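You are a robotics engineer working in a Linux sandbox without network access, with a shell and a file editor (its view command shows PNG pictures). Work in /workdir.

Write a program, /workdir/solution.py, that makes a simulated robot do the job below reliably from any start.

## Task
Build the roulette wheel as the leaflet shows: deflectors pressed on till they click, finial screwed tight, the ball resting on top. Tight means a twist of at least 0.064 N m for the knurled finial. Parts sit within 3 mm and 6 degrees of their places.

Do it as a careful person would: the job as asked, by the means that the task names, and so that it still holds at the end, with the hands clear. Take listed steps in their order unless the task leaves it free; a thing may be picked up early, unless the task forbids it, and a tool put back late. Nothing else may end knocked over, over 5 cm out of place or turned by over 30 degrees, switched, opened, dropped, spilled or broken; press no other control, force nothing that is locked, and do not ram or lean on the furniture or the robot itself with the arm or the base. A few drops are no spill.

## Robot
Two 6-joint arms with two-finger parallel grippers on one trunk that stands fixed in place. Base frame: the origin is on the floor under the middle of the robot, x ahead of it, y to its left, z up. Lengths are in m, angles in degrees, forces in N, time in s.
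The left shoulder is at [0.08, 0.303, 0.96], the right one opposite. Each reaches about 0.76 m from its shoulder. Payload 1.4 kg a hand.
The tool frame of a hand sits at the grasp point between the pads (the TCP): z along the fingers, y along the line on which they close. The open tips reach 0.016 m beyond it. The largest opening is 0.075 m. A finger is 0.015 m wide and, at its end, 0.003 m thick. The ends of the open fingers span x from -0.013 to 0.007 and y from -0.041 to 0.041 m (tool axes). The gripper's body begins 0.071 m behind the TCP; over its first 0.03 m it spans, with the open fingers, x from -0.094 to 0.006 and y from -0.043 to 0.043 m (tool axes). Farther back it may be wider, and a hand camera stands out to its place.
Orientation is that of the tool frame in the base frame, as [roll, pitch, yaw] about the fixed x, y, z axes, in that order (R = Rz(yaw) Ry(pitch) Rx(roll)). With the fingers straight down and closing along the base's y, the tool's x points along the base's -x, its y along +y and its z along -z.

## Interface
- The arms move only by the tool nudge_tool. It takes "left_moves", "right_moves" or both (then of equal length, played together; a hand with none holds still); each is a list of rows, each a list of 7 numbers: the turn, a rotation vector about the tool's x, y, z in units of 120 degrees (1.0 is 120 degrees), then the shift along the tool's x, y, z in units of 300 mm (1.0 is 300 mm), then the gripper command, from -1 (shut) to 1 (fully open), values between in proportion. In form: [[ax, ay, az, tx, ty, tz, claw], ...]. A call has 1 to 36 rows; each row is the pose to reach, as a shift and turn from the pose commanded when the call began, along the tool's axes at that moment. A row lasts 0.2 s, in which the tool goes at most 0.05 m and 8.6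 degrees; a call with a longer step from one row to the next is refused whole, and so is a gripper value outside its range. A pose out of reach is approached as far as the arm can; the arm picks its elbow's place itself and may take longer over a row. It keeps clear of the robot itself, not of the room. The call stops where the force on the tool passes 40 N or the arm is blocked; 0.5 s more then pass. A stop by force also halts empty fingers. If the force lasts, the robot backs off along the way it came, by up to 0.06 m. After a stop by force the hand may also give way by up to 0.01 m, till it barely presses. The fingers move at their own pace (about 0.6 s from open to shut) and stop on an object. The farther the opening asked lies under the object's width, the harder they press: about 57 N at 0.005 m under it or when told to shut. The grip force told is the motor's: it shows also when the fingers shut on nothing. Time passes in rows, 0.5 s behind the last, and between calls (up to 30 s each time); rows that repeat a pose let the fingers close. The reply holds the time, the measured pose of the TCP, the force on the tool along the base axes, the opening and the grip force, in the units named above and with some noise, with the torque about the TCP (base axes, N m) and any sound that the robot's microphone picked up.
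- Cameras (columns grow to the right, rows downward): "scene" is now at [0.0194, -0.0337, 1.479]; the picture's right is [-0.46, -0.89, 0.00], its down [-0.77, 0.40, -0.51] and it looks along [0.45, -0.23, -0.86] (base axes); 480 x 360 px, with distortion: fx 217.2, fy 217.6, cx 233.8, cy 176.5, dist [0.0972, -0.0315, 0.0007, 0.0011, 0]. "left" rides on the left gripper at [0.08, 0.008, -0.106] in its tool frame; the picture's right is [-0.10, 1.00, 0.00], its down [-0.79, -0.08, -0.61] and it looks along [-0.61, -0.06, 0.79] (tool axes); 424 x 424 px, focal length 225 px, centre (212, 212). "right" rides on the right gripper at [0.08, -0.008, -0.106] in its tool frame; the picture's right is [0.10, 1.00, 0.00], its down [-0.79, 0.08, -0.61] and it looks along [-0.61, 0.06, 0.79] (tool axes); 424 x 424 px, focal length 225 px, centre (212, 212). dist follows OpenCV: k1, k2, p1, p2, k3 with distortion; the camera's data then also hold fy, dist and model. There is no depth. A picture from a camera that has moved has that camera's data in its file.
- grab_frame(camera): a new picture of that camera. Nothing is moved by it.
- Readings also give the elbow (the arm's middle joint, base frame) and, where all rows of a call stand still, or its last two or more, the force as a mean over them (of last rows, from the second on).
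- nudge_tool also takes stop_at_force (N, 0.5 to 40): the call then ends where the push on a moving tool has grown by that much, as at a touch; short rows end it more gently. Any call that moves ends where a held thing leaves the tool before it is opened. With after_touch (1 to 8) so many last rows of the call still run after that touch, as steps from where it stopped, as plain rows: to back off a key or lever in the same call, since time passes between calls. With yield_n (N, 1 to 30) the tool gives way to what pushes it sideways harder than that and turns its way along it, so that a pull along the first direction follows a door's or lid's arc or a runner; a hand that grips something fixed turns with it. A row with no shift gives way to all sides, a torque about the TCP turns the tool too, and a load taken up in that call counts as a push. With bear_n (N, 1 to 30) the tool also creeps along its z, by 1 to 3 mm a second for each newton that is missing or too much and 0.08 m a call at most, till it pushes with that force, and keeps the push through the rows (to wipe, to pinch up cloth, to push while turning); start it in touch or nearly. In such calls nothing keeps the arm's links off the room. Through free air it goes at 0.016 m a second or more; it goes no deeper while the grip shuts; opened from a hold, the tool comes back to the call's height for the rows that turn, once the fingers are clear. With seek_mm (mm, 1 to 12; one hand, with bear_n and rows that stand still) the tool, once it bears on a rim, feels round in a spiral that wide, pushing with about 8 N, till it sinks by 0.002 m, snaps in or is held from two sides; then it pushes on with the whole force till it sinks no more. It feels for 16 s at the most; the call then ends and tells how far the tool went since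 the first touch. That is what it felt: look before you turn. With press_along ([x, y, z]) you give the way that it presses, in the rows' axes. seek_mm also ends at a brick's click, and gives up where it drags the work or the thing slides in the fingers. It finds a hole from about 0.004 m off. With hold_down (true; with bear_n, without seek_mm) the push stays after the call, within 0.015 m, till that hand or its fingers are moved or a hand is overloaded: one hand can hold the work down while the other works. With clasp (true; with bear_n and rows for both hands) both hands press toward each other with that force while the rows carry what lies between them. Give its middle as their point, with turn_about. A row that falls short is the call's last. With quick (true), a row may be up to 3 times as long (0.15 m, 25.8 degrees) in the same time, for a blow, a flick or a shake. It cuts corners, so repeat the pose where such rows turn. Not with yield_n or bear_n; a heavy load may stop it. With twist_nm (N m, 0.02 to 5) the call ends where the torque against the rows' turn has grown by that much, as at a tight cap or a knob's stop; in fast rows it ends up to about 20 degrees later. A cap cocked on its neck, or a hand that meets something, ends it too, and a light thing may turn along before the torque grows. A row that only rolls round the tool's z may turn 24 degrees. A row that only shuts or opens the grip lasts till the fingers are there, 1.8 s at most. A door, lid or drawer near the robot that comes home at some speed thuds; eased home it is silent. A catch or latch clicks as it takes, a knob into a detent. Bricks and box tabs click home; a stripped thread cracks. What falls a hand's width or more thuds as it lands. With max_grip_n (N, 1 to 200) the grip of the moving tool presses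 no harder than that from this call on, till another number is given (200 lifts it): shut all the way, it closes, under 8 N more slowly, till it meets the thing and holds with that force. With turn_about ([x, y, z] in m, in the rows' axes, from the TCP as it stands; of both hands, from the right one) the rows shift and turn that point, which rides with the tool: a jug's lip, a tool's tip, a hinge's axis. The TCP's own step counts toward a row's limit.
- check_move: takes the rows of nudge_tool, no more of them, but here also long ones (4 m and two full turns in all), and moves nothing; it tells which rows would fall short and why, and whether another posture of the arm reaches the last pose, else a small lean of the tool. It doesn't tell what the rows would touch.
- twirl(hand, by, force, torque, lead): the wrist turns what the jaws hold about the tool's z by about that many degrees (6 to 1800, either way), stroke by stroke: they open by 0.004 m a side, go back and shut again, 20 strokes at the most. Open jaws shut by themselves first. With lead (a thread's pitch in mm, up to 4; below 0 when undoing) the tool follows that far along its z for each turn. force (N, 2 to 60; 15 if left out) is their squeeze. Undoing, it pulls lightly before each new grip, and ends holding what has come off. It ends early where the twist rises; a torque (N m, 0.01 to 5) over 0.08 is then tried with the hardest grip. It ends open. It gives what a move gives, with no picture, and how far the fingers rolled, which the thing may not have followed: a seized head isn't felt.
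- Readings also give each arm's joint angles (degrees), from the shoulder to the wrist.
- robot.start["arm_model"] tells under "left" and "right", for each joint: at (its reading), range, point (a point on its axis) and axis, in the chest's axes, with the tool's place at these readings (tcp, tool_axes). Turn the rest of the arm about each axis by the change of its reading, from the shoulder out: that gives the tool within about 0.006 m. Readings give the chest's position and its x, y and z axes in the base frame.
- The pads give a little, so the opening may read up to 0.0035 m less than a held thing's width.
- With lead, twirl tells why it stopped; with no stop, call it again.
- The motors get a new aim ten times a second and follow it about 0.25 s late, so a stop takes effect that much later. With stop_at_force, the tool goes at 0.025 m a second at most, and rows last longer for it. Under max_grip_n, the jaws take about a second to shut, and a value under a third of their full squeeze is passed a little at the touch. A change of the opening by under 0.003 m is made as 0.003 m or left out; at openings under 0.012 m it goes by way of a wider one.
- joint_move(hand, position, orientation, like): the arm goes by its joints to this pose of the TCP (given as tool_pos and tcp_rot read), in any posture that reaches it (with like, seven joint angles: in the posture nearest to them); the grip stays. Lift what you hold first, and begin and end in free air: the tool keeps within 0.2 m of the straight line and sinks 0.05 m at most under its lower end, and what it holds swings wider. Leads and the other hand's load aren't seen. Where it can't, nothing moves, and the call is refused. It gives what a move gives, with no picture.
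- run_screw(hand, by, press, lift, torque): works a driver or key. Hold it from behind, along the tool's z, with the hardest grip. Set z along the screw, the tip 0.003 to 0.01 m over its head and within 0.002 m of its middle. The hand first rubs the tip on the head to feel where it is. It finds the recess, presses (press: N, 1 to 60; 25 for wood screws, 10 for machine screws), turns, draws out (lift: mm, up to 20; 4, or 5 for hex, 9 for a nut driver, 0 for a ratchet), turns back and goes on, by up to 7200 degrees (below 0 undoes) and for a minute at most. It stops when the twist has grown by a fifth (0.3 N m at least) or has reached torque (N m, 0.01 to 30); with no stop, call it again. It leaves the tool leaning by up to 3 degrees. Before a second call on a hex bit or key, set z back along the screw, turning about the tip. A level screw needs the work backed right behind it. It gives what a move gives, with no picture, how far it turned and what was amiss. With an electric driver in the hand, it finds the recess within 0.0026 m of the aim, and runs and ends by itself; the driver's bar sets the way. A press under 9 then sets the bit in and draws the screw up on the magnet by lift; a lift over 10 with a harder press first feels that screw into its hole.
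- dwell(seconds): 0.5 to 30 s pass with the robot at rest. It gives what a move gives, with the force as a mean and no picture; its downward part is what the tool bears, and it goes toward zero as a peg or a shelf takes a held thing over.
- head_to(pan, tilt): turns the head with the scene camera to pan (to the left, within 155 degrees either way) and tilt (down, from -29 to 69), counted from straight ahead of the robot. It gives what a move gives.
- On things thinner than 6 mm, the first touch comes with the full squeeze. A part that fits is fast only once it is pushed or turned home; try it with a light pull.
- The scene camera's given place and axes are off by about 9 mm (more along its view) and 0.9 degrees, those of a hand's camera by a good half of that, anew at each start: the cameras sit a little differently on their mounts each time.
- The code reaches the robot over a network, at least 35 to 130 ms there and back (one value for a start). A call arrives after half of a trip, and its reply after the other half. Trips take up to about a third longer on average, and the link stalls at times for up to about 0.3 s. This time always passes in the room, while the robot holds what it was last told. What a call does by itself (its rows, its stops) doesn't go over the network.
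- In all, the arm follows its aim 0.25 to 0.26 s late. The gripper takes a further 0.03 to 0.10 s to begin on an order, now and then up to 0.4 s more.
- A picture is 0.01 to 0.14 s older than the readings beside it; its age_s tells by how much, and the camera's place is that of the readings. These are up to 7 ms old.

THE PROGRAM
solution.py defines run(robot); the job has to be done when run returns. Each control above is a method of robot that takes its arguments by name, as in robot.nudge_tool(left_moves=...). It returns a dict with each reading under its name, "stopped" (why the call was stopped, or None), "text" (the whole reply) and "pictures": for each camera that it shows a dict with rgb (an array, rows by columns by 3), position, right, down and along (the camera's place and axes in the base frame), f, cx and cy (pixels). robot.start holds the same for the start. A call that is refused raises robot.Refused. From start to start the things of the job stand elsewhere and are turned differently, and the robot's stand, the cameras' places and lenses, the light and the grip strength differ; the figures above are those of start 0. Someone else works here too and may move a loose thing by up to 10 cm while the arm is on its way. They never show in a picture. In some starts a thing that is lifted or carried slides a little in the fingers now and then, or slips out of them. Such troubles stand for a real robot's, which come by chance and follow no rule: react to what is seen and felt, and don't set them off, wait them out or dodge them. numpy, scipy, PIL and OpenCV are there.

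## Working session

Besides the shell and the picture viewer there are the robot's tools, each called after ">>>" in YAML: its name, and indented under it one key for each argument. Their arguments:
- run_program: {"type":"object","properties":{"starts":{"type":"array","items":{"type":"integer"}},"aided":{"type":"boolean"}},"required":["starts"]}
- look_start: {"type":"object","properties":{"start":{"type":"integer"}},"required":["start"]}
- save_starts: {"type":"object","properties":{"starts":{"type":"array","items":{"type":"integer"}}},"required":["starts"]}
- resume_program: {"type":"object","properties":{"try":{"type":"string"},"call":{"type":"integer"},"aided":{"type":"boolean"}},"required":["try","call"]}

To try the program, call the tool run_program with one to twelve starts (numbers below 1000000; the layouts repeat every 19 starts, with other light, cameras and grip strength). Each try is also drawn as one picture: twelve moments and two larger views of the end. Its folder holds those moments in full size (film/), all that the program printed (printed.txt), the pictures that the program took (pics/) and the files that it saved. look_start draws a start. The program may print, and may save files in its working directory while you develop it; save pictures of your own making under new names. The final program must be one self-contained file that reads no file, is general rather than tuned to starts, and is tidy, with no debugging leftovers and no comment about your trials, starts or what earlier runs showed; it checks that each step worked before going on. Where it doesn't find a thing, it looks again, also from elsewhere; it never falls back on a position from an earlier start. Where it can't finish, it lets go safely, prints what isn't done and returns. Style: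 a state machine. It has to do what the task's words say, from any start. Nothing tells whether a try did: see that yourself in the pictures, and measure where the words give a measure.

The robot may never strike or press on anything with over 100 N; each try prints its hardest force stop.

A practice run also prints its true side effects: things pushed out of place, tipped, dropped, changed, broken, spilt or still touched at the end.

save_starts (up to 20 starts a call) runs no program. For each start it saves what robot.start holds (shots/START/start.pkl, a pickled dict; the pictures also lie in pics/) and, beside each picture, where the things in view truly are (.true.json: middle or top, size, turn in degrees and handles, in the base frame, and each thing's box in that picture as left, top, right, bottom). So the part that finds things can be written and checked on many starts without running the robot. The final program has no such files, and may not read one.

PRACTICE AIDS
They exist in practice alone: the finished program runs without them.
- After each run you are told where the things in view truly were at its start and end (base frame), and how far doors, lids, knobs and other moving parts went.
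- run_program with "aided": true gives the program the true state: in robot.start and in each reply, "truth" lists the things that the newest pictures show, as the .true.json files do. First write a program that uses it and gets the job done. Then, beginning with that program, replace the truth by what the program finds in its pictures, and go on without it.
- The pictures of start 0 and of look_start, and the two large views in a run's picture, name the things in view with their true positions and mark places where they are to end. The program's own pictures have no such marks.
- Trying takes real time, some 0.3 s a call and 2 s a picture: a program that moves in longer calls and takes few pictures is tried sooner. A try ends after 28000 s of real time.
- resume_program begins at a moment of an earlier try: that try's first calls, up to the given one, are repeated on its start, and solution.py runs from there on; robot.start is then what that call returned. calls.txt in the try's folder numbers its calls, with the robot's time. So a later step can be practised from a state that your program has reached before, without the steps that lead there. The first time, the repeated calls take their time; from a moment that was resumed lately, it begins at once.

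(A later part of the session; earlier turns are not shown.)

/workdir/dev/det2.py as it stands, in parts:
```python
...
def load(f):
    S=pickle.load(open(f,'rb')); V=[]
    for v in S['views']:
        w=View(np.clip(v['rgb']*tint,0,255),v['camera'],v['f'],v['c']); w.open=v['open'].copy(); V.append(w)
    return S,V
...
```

View /workdir/pics/z.png

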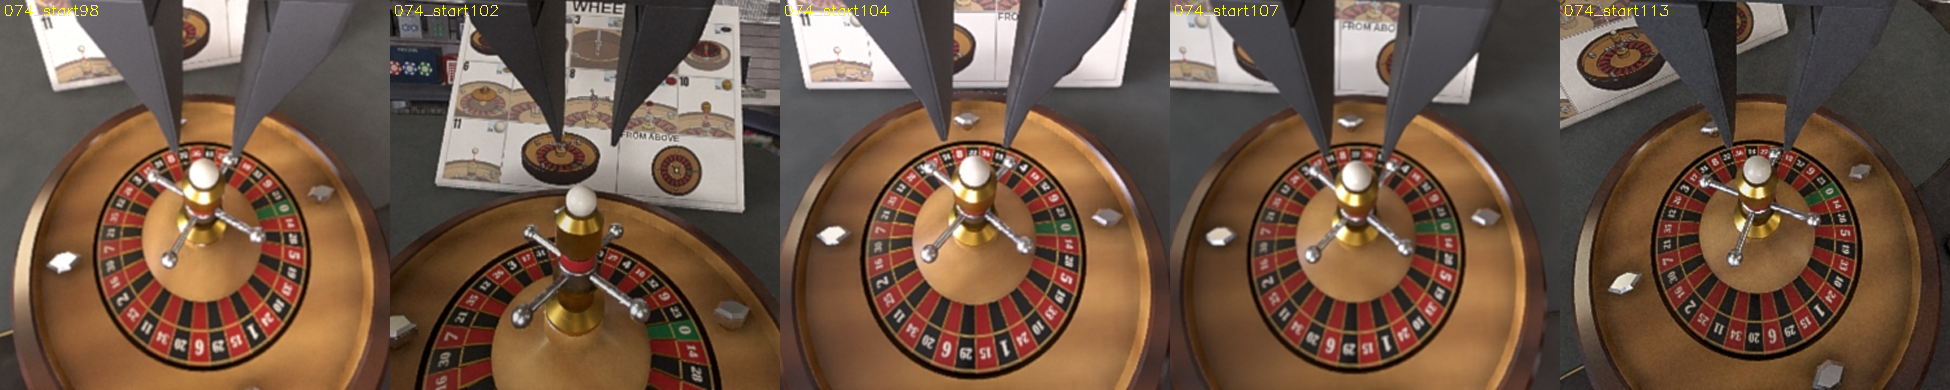

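>>> run_program:
  starts: [127,95,99,109,111]

```text
start 127: the program ran to its end; ended at 1786 s after 997 calls; force stops 0; side effects: none; picture: runs/075_start127/film.png
truly, at the start (base frame, m): roulette bowl middle [0.554, -0.002, 0.797], turned -45.0 degrees; white spacer middle [0.663, -0.283, 0.741], turned 37.0 degrees; ball bearing middle [0.678, -0.217, 0.74], turned 46.0 degrees; numbered wheel middle [0.772, -0.138, 0.752], turned -45.0 degrees; wooden cone middle [0.339, 0.088, 0.749], turned -36.0 degrees; brass turret middle [0.283, 0.238, 0.747], turned -116.0 degrees; cross handle middle [0.451, 0.195, 0.74], turned 25.0 degrees; red collar middle [0.418, 0.337, 0.738], turned 91.0 degrees; knurled finial middle [0.516, 0.245, 0.747], turned -133.0 degrees; diamond deflector middle [0.478, 0.359, 0.74], turned 92.0 degrees; diamond deflector middle [0.351, 0.257, 0.74], turned 126.0 degrees; diamond deflector middle [0.393, 0.276, 0.74], turned 142.0 degrees; diamond deflector middle [0.308, 0.29, 0.74], turned 68.0 degrees; roulette leaflet middle [0.742, 0.238, 0.868], turned -36.0 degrees
truly, at the end (base frame, m): roulette bowl middle [0.554, -0.001, 0.797], turned -45.0 degrees; numbered wheel middle [0.554, -0.001, 0.782], turned -45.0 degrees; wooden cone middle [0.554, -0.001, 0.789], turned -80.0 degrees; brass turret middle [0.554, -0.001, 0.816], turned -179.0 degrees; cross handle middle [0.554, -0.002, 0.834], turned -45.0 degrees; red collar middle [0.554, -0.002, 0.843], turned 95.0 degrees; roulette ball middle [0.554, -0.001, 0.878], turned -16.0 degrees; knurled finial middle [0.554, -0.001, 0.86], turned -158.0 degrees; diamond deflector middle [0.628, 0.072, 0.79], turned 135.0 degrees; diamond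 deflector middle [0.627, -0.075, 0.79], turned -43.0 degrees
PICK: the spacer does not show under the hand
The spacer is not where it seemed to be.
FIT: the wheel sticks on the spindle
VERIFY: the wheel is not at its seat
The wheel is built.

start 95: the program ran to its end; ended at 1125 s after 698 calls; force stops 0; side effects: none; picture: runs/075_start95/film.png
truly, at the start (base frame, m): roulette bowl middle [0.434, -0.383, 0.797], turned -90.0 degrees; white spacer middle [0.35, -0.636, 0.741], turned 166.0 degrees; ball bearing middle [0.315, -0.682, 0.74], turned -172.0 degrees; numbered wheel middle [0.505, -0.65, 0.752], turned -94.0 degrees; wooden cone middle [0.319, -0.162, 0.749], turned -94.0 degrees; brass turret middle [0.41, -0.05, 0.747], turned 104.0 degrees; cross handle middle [0.44, -0.15, 0.74], turned 177.0 degrees; red collar middle [0.562, -0.026, 0.738], turned -53.0 degrees; roulette ball middle [0.35, -0.57, 0.753], turned -119.0 degrees; knurled finial middle [0.581, -0.119, 0.747], turned -111.0 degrees; diamond deflector middle [0.468, -0.038, 0.74], turned 63.0 degrees; diamond deflector middle [0.504, 0.044, 0.74], turned 151.0 degrees; diamond deflector middle [0.583, -0.184, 0.74], turned -116.0 degrees; ball stand middle [0.35, -0.57, 0.741], turned -119.0 degrees; brown chip carrier middle [0.556, 0.67, 0.87], turned -60.0 degrees
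truly, at the end (base frame, m): roulette bowl middle [0.434, -0.383, 0.797], turned -90.0 degrees; numbered wheel middle [0.434, -0.383, 0.782], turned -89.0 degrees; wooden cone middle [0.434, -0.383, 0.789], turned -173.0 degrees; brass turret middle [0.434, -0.383, 0.816], turned 54.0 degrees; cross handle middle [0.434, -0.383, 0.834], turned -180.0 degrees; red collar middle [0.434, -0.383, 0.843], turned -91.0 degrees; roulette ball middle [0.434, -0.383, 0.878], turned -78.0 degrees; knurled finial middle [0.434, -0.383, 0.86], turned -137.0 degrees; diamond deflector middle [0.435, -0.487, 0.79], turned -90.0 degrees; diamond deflector middle [0.33, -0.384, 0.79], turned -89.0 degrees; diamond deflector middle [0.433, -0.279, 0.79], turned -89.0 degrees; ball stand middle [0.35, -0.569, 0.741], turned -119.0 degrees
The deflector is not where it seemed to be.
The wheel is built.

start 99: the program ran to its end; ended at 1149 s after 695 calls; force stops 0; side effects: none; picture: runs/075_start99/film.png
truly, at the start (base frame, m): roulette bowl middle [0.363, -0.339, 0.797], turned -93.0 degrees; white spacer middle [0.286, -0.638, 0.741], turned -160.0 degrees; ball bearing middle [0.267, -0.579, 0.74], turned -45.0 degrees; numbered wheel middle [0.463, -0.694, 0.752], turned -60.0 degrees; wooden cone middle [0.464, -0.06, 0.749], turned -73.0 degrees; brass turret middle [0.315, -0.086, 0.747], turned -178.0 degrees; cross handle middle [0.594, -0.045, 0.74], turned 119.0 degrees; red collar middle [0.44, 0.036, 0.738], turned -97.0 degrees; roulette ball middle [0.295, -0.522, 0.753], turned -90.0 degrees; knurled finial middle [0.497, -0.157, 0.747], turned -26.0 degrees; diamond deflector middle [0.39, 0.034, 0.74], turned -121.0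 degrees; diamond deflector middle [0.365, -0.117, 0.74], turned -111.0 degrees; diamond deflector middle [0.353, 0.169, 0.74], turned 51.0 degrees; diamond deflector middle [0.406, 0.092, 0.74], turned 135.0 degrees; ball stand middle [0.295, -0.522, 0.741], turned -90.0 degrees; roulette leaflet middle [0.698, -0.339, 0.868], turned -84.0 degrees
truly, at the end (base frame, m): roulette bowl middle [0.363, -0.339, 0.797], turned -93.0 degrees; numbered wheel middle [0.363, -0.339, 0.782], turned -92.0 degrees; wooden cone middle [0.363, -0.339, 0.789], turned 154.0 degrees; brass turret middle [0.363, -0.339, 0.816], turned 89.0 degrees; cross handle middle [0.363, -0.339, 0.834], turned -3.0 degrees; red collar middle [0.363, -0.339, 0.843], turned 43.0 degrees; knurled finial middle [0.363, -0.339, 0.86], turned -139.0 degrees; diamond deflector middle [0.368, -0.235, 0.79], turned -94.0 degrees; diamond deflector middle [0.358, -0.443, 0.79], turned 87.0 degrees; diamond deflector middle [0.467, -0.343, 0.79], turned 87.0 degrees; ball stand middle [0.294, -0.521, 0.741], turned -91.0 degrees
The wheel is built.

start 109: the program ran to its end; ended at 1058 s after 664 calls; force stops 0; side effects: none; picture: runs/075_start109/film.png
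truly, at the start (base frame, m): roulette bowl middle [0.429, -0.329, 0.797], turned -89.0 degrees; white spacer middle [0.322, -0.518, 0.741], turned -84.0 degrees; ball bearing middle [0.32, -0.571, 0.74], turned 11.0 degrees; numbered wheel middle [0.447, -0.64, 0.752], turned -86.0 degrees; wooden cone middle [0.323, -0.11, 0.749], turned -94.0 degrees; brass turret middle [0.424, -0.037, 0.747], turned 173.0 degrees; cross handle middle [0.481, -0.122, 0.74], turned -85.0 degrees; red collar middle [0.619, -0.002, 0.738], turned -117.0 degrees; roulette ball middle [0.39, -0.507, 0.753], turned -84.0 degrees; knurled finial middle [0.59, -0.119, 0.747], turned 151.0 degrees; diamond deflector middle [0.534, 0.012, 0.74], turned -28.0 degrees; diamond deflector middle [0.408, -0.116, 0.74], turned -78.0 degrees; diamond deflector middle [0.391, 0.066, 0.74], turned -87.0 degrees; diamond deflector middle [0.432, 0.038, 0.74], turned -79.0 degrees; ball stand middle [0.39, -0.507, 0.741], turned -84.0 degrees
truly, at the end (base frame, m): roulette bowl middle [0.429, -0.329, 0.797], turned -89.0 degrees; numbered wheel middle [0.429, -0.33, 0.782], turned -89.0 degrees; wooden cone middle [0.429, -0.329, 0.789], turned -164.0 degrees; brass turret middle [0.429, -0.329, 0.816], turned 133.0 degrees; cross handle middle [0.429, -0.33, 0.834], turned -89.0 degrees; red collar middle [0.429, -0.329, 0.843], turned -170.0 degrees; roulette ball middle [0.429, -0.329, 0.878], turned -53.0 degrees; knurled finial middle [0.429, -0.329, 0.86], turned 136.0 degrees; diamond deflector middle [0.533, -0.327, 0.79], turned -89.0 degrees; diamond deflector middle [0.431, -0.433, 0.79], turned 91.0 degrees; diamond deflector middle [0.325, -0.332, 0.79], turned 90.0 degrees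; ball stand middle [0.389, -0.507, 0.741], turned -84.0 degrees
The wheel is built.

start 111: the program ran to its end; ended at 1022 s after 644 calls; force stops 0; side effects: none; picture: runs/075_start111/film.png
truly, at the start (base frame, m): roulette bowl middle [0.425, -0.33, 0.797], turned -90.0 degrees; white spacer middle [0.404, -0.558, 0.741], turned -102.0 degrees; ball bearing middle [0.307, -0.555, 0.74], turned 15.0 degrees; numbered wheel middle [0.523, -0.651, 0.752], turned -177.0 degrees; wooden cone middle [0.354, -0.079, 0.749], turned 74.0 degrees; brass turret middle [0.517, -0.058, 0.747], turned -99.0 degrees; cross handle middle [0.5, -0.132, 0.74], turned 1.0 degrees; red collar middle [0.597, 0.054, 0.738], turned 17.0 degrees; roulette ball middle [0.358, -0.542, 0.753], turned -88.0 degrees; knurled finial middle [0.402, 0.087, 0.747], turned 21.0 degrees; diamond deflector middle [0.606, -0.123, 0.74], turned -157.0 degrees; diamond deflector middle [0.484, -0.001, 0.74], turned -90.0 degrees; diamond deflector middle [0.576, -0.077, 0.74], turned -151.0 degrees; diamond deflector middle [0.483, 0.035, 0.74], turned 179.0 degrees; ball stand middle [0.358, -0.542, 0.741], turned -88.0 degrees
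truly, at the end (base frame, m): roulette bowl middle [0.425, -0.33, 0.797], turned -90.0 degrees; numbered wheel middle [0.425, -0.33, 0.782], turned -91.0 degrees; wooden cone middle [0.425, -0.33, 0.789], turned 24.0 degrees; brass turret middle [0.425, -0.33, 0.816], turned 131.0 degrees; cross handle middle [0.425, -0.33, 0.834], turned 0.0 degrees; red collar middle [0.425, -0.33, 0.843], turned -31.0 degrees; roulette ball middle [0.425, -0.33, 0.878], turned -54.0 degrees; knurled finial middle [0.425, -0.33, 0.86], turned 72.0 degrees; diamond deflector middle [0.529, -0.33, 0.79], turned 89.0 degrees; diamond deflector middle [0.425, -0.434, 0.79], turned 90.0 degrees; diamond deflector middle [0.321, -0.33, 0.79], turned 90.0 degrees; diamond deflector middle [0.425, -0.226, 0.79], turned -89.0 degrees; ball stand middle [0.358, -0.543, 0.741], turned -88.0 degrees
The wheel is built.
```

```bash
cd /workdir && md5sum solution.py && cat > dev/ends3.py <<'E'
import sys,glob,cv2,numpy as np,os,json
D=[d for r in sys.argv[1:] for d in sorted(glob.glob(f'/workdir/runs/{r}_start*'),key=lambda d:int(d.split('start')[-1]))]
B={98:(.368,-.317,-92),102:(.552,.01,-48),104:(.446,-.32,-87),107:(.409,-.33,-89),113:(.375,-.33,-90),127:(.554,-.001,-45),95:(.434,-.383,-90),99:(.363,-.339,-93),109:(.429,-.329,-89),111:(.425,-.33,-90)}
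cols=[]
for d in D:
    s=int(d.split('start')[-1]); x,y,yaw=B[s]
    F=sorted([f for f in glob.glob(d+'/pics/*.png') if 'scene' not in f],key=lambda f:int(os.path.basename(f).split('_')[0]))
    def px(f,P):
        c=json.load(open(f[:-3]+'json')); v=np.array(P)-c['position']; z=v@c['along']
        return np.array([c['cx']+c['f']*(v@c['right'])/z,c['cy']+c['f']*(v@c['down'])/z]),z
    def crop(f,P,half,size):
        u,z=px(f,P); h=half*225/z; k=size/2/h
        return cv2.warpAffine(cv2.imread(f),np.array([[-k,0,size/2+k*u[0]],[0,-k,size/2+k*u[1]]]),(size,size),flags=cv2.INTER_CUBIC)
    a=crop(F[-1],[x,y,0.865],0.04,190); cv2.putText(a,str(s),(3,15),0,0.5,(0,255,255)); L=[a]
    for q in range(4):
        t=np.radians(yaw+90*q); P=[x+0.104*np.cos(t),y+0.104*np.sin(t),0.79]
        for f in F[::-1]:
            u,z=px(f,P)
            if 0.05<z<0.35 and 25<u[0]<400 and 20<u[1]<(150 if 150<u[0]<285 else 215): break
        b=crop(f,P,0.035,190); cv2.putText(b,f'{q} {os.path.basename(f)[:-4]}/{os.path.basename(F[-1]).split("_")[0]}',(3,15),0,0.45,(0,255,255)); L.append(b)
    cols.append(np.vstack(L))
cv2.imwrite('/workdir/pics/z.png',np.hstack(cols))
E
python3 dev/ends3.py 074 075
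```

```text
422ef5b14d01542399a110534e383dee  solution.py
```

View /workdir/pics/z.png

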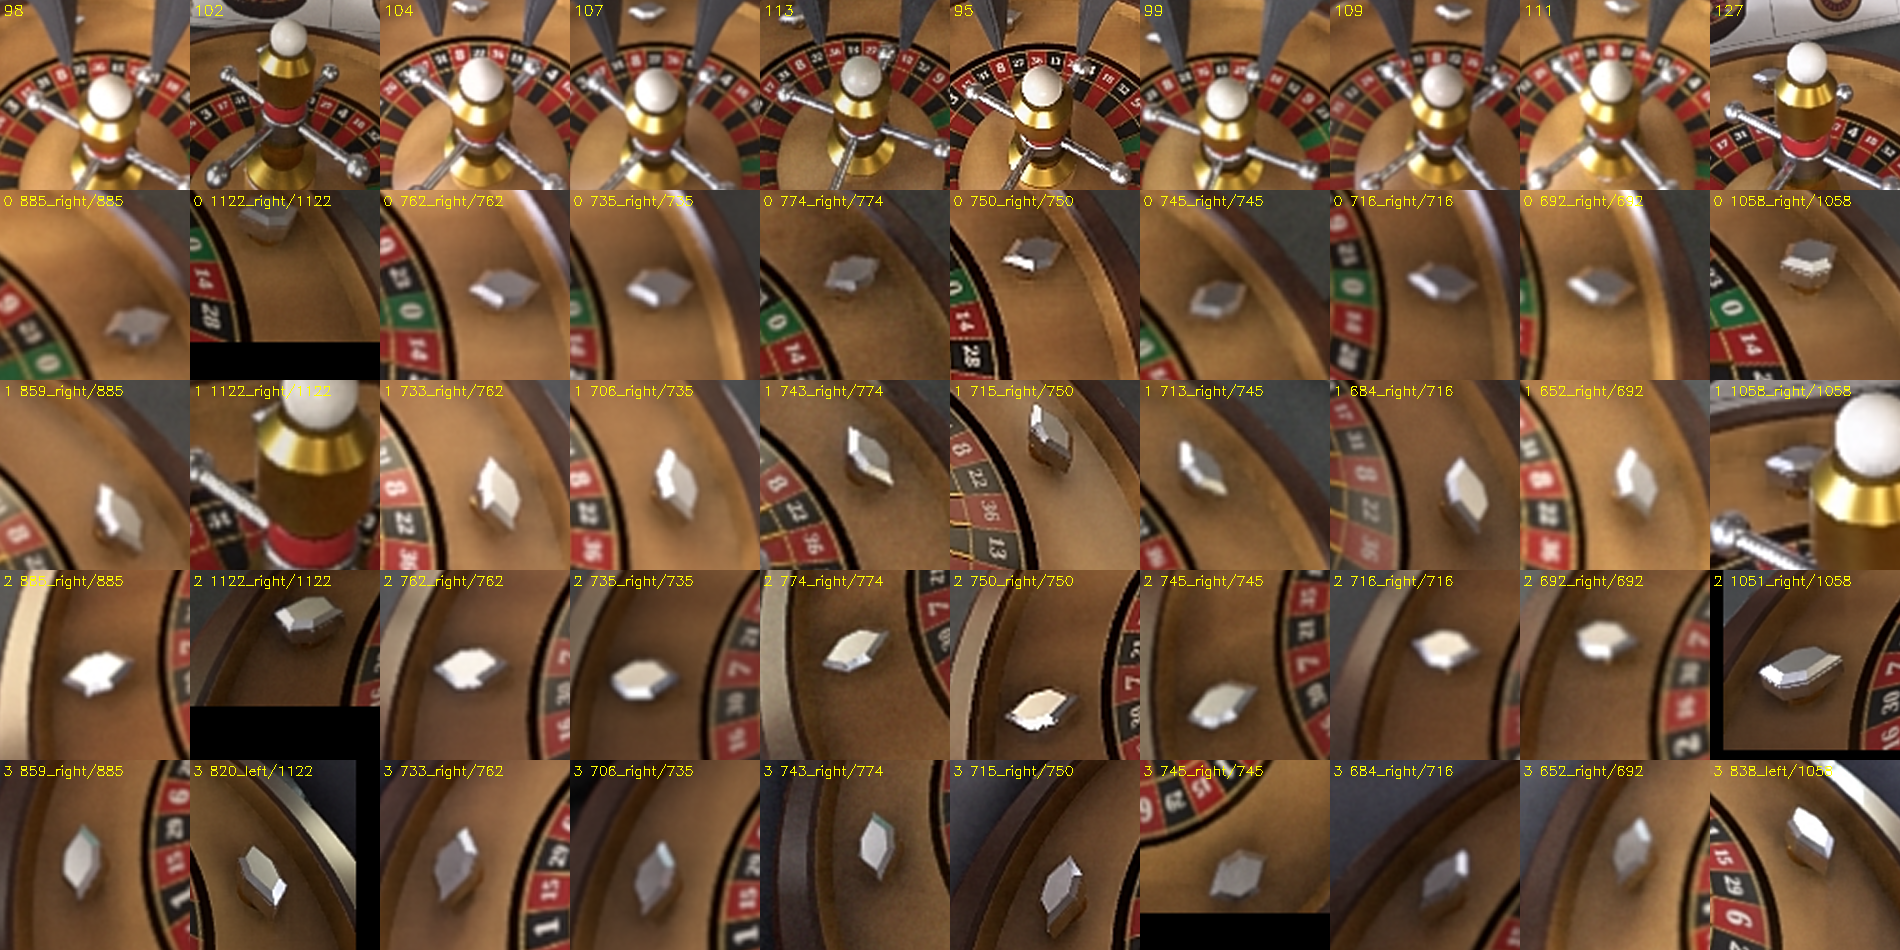

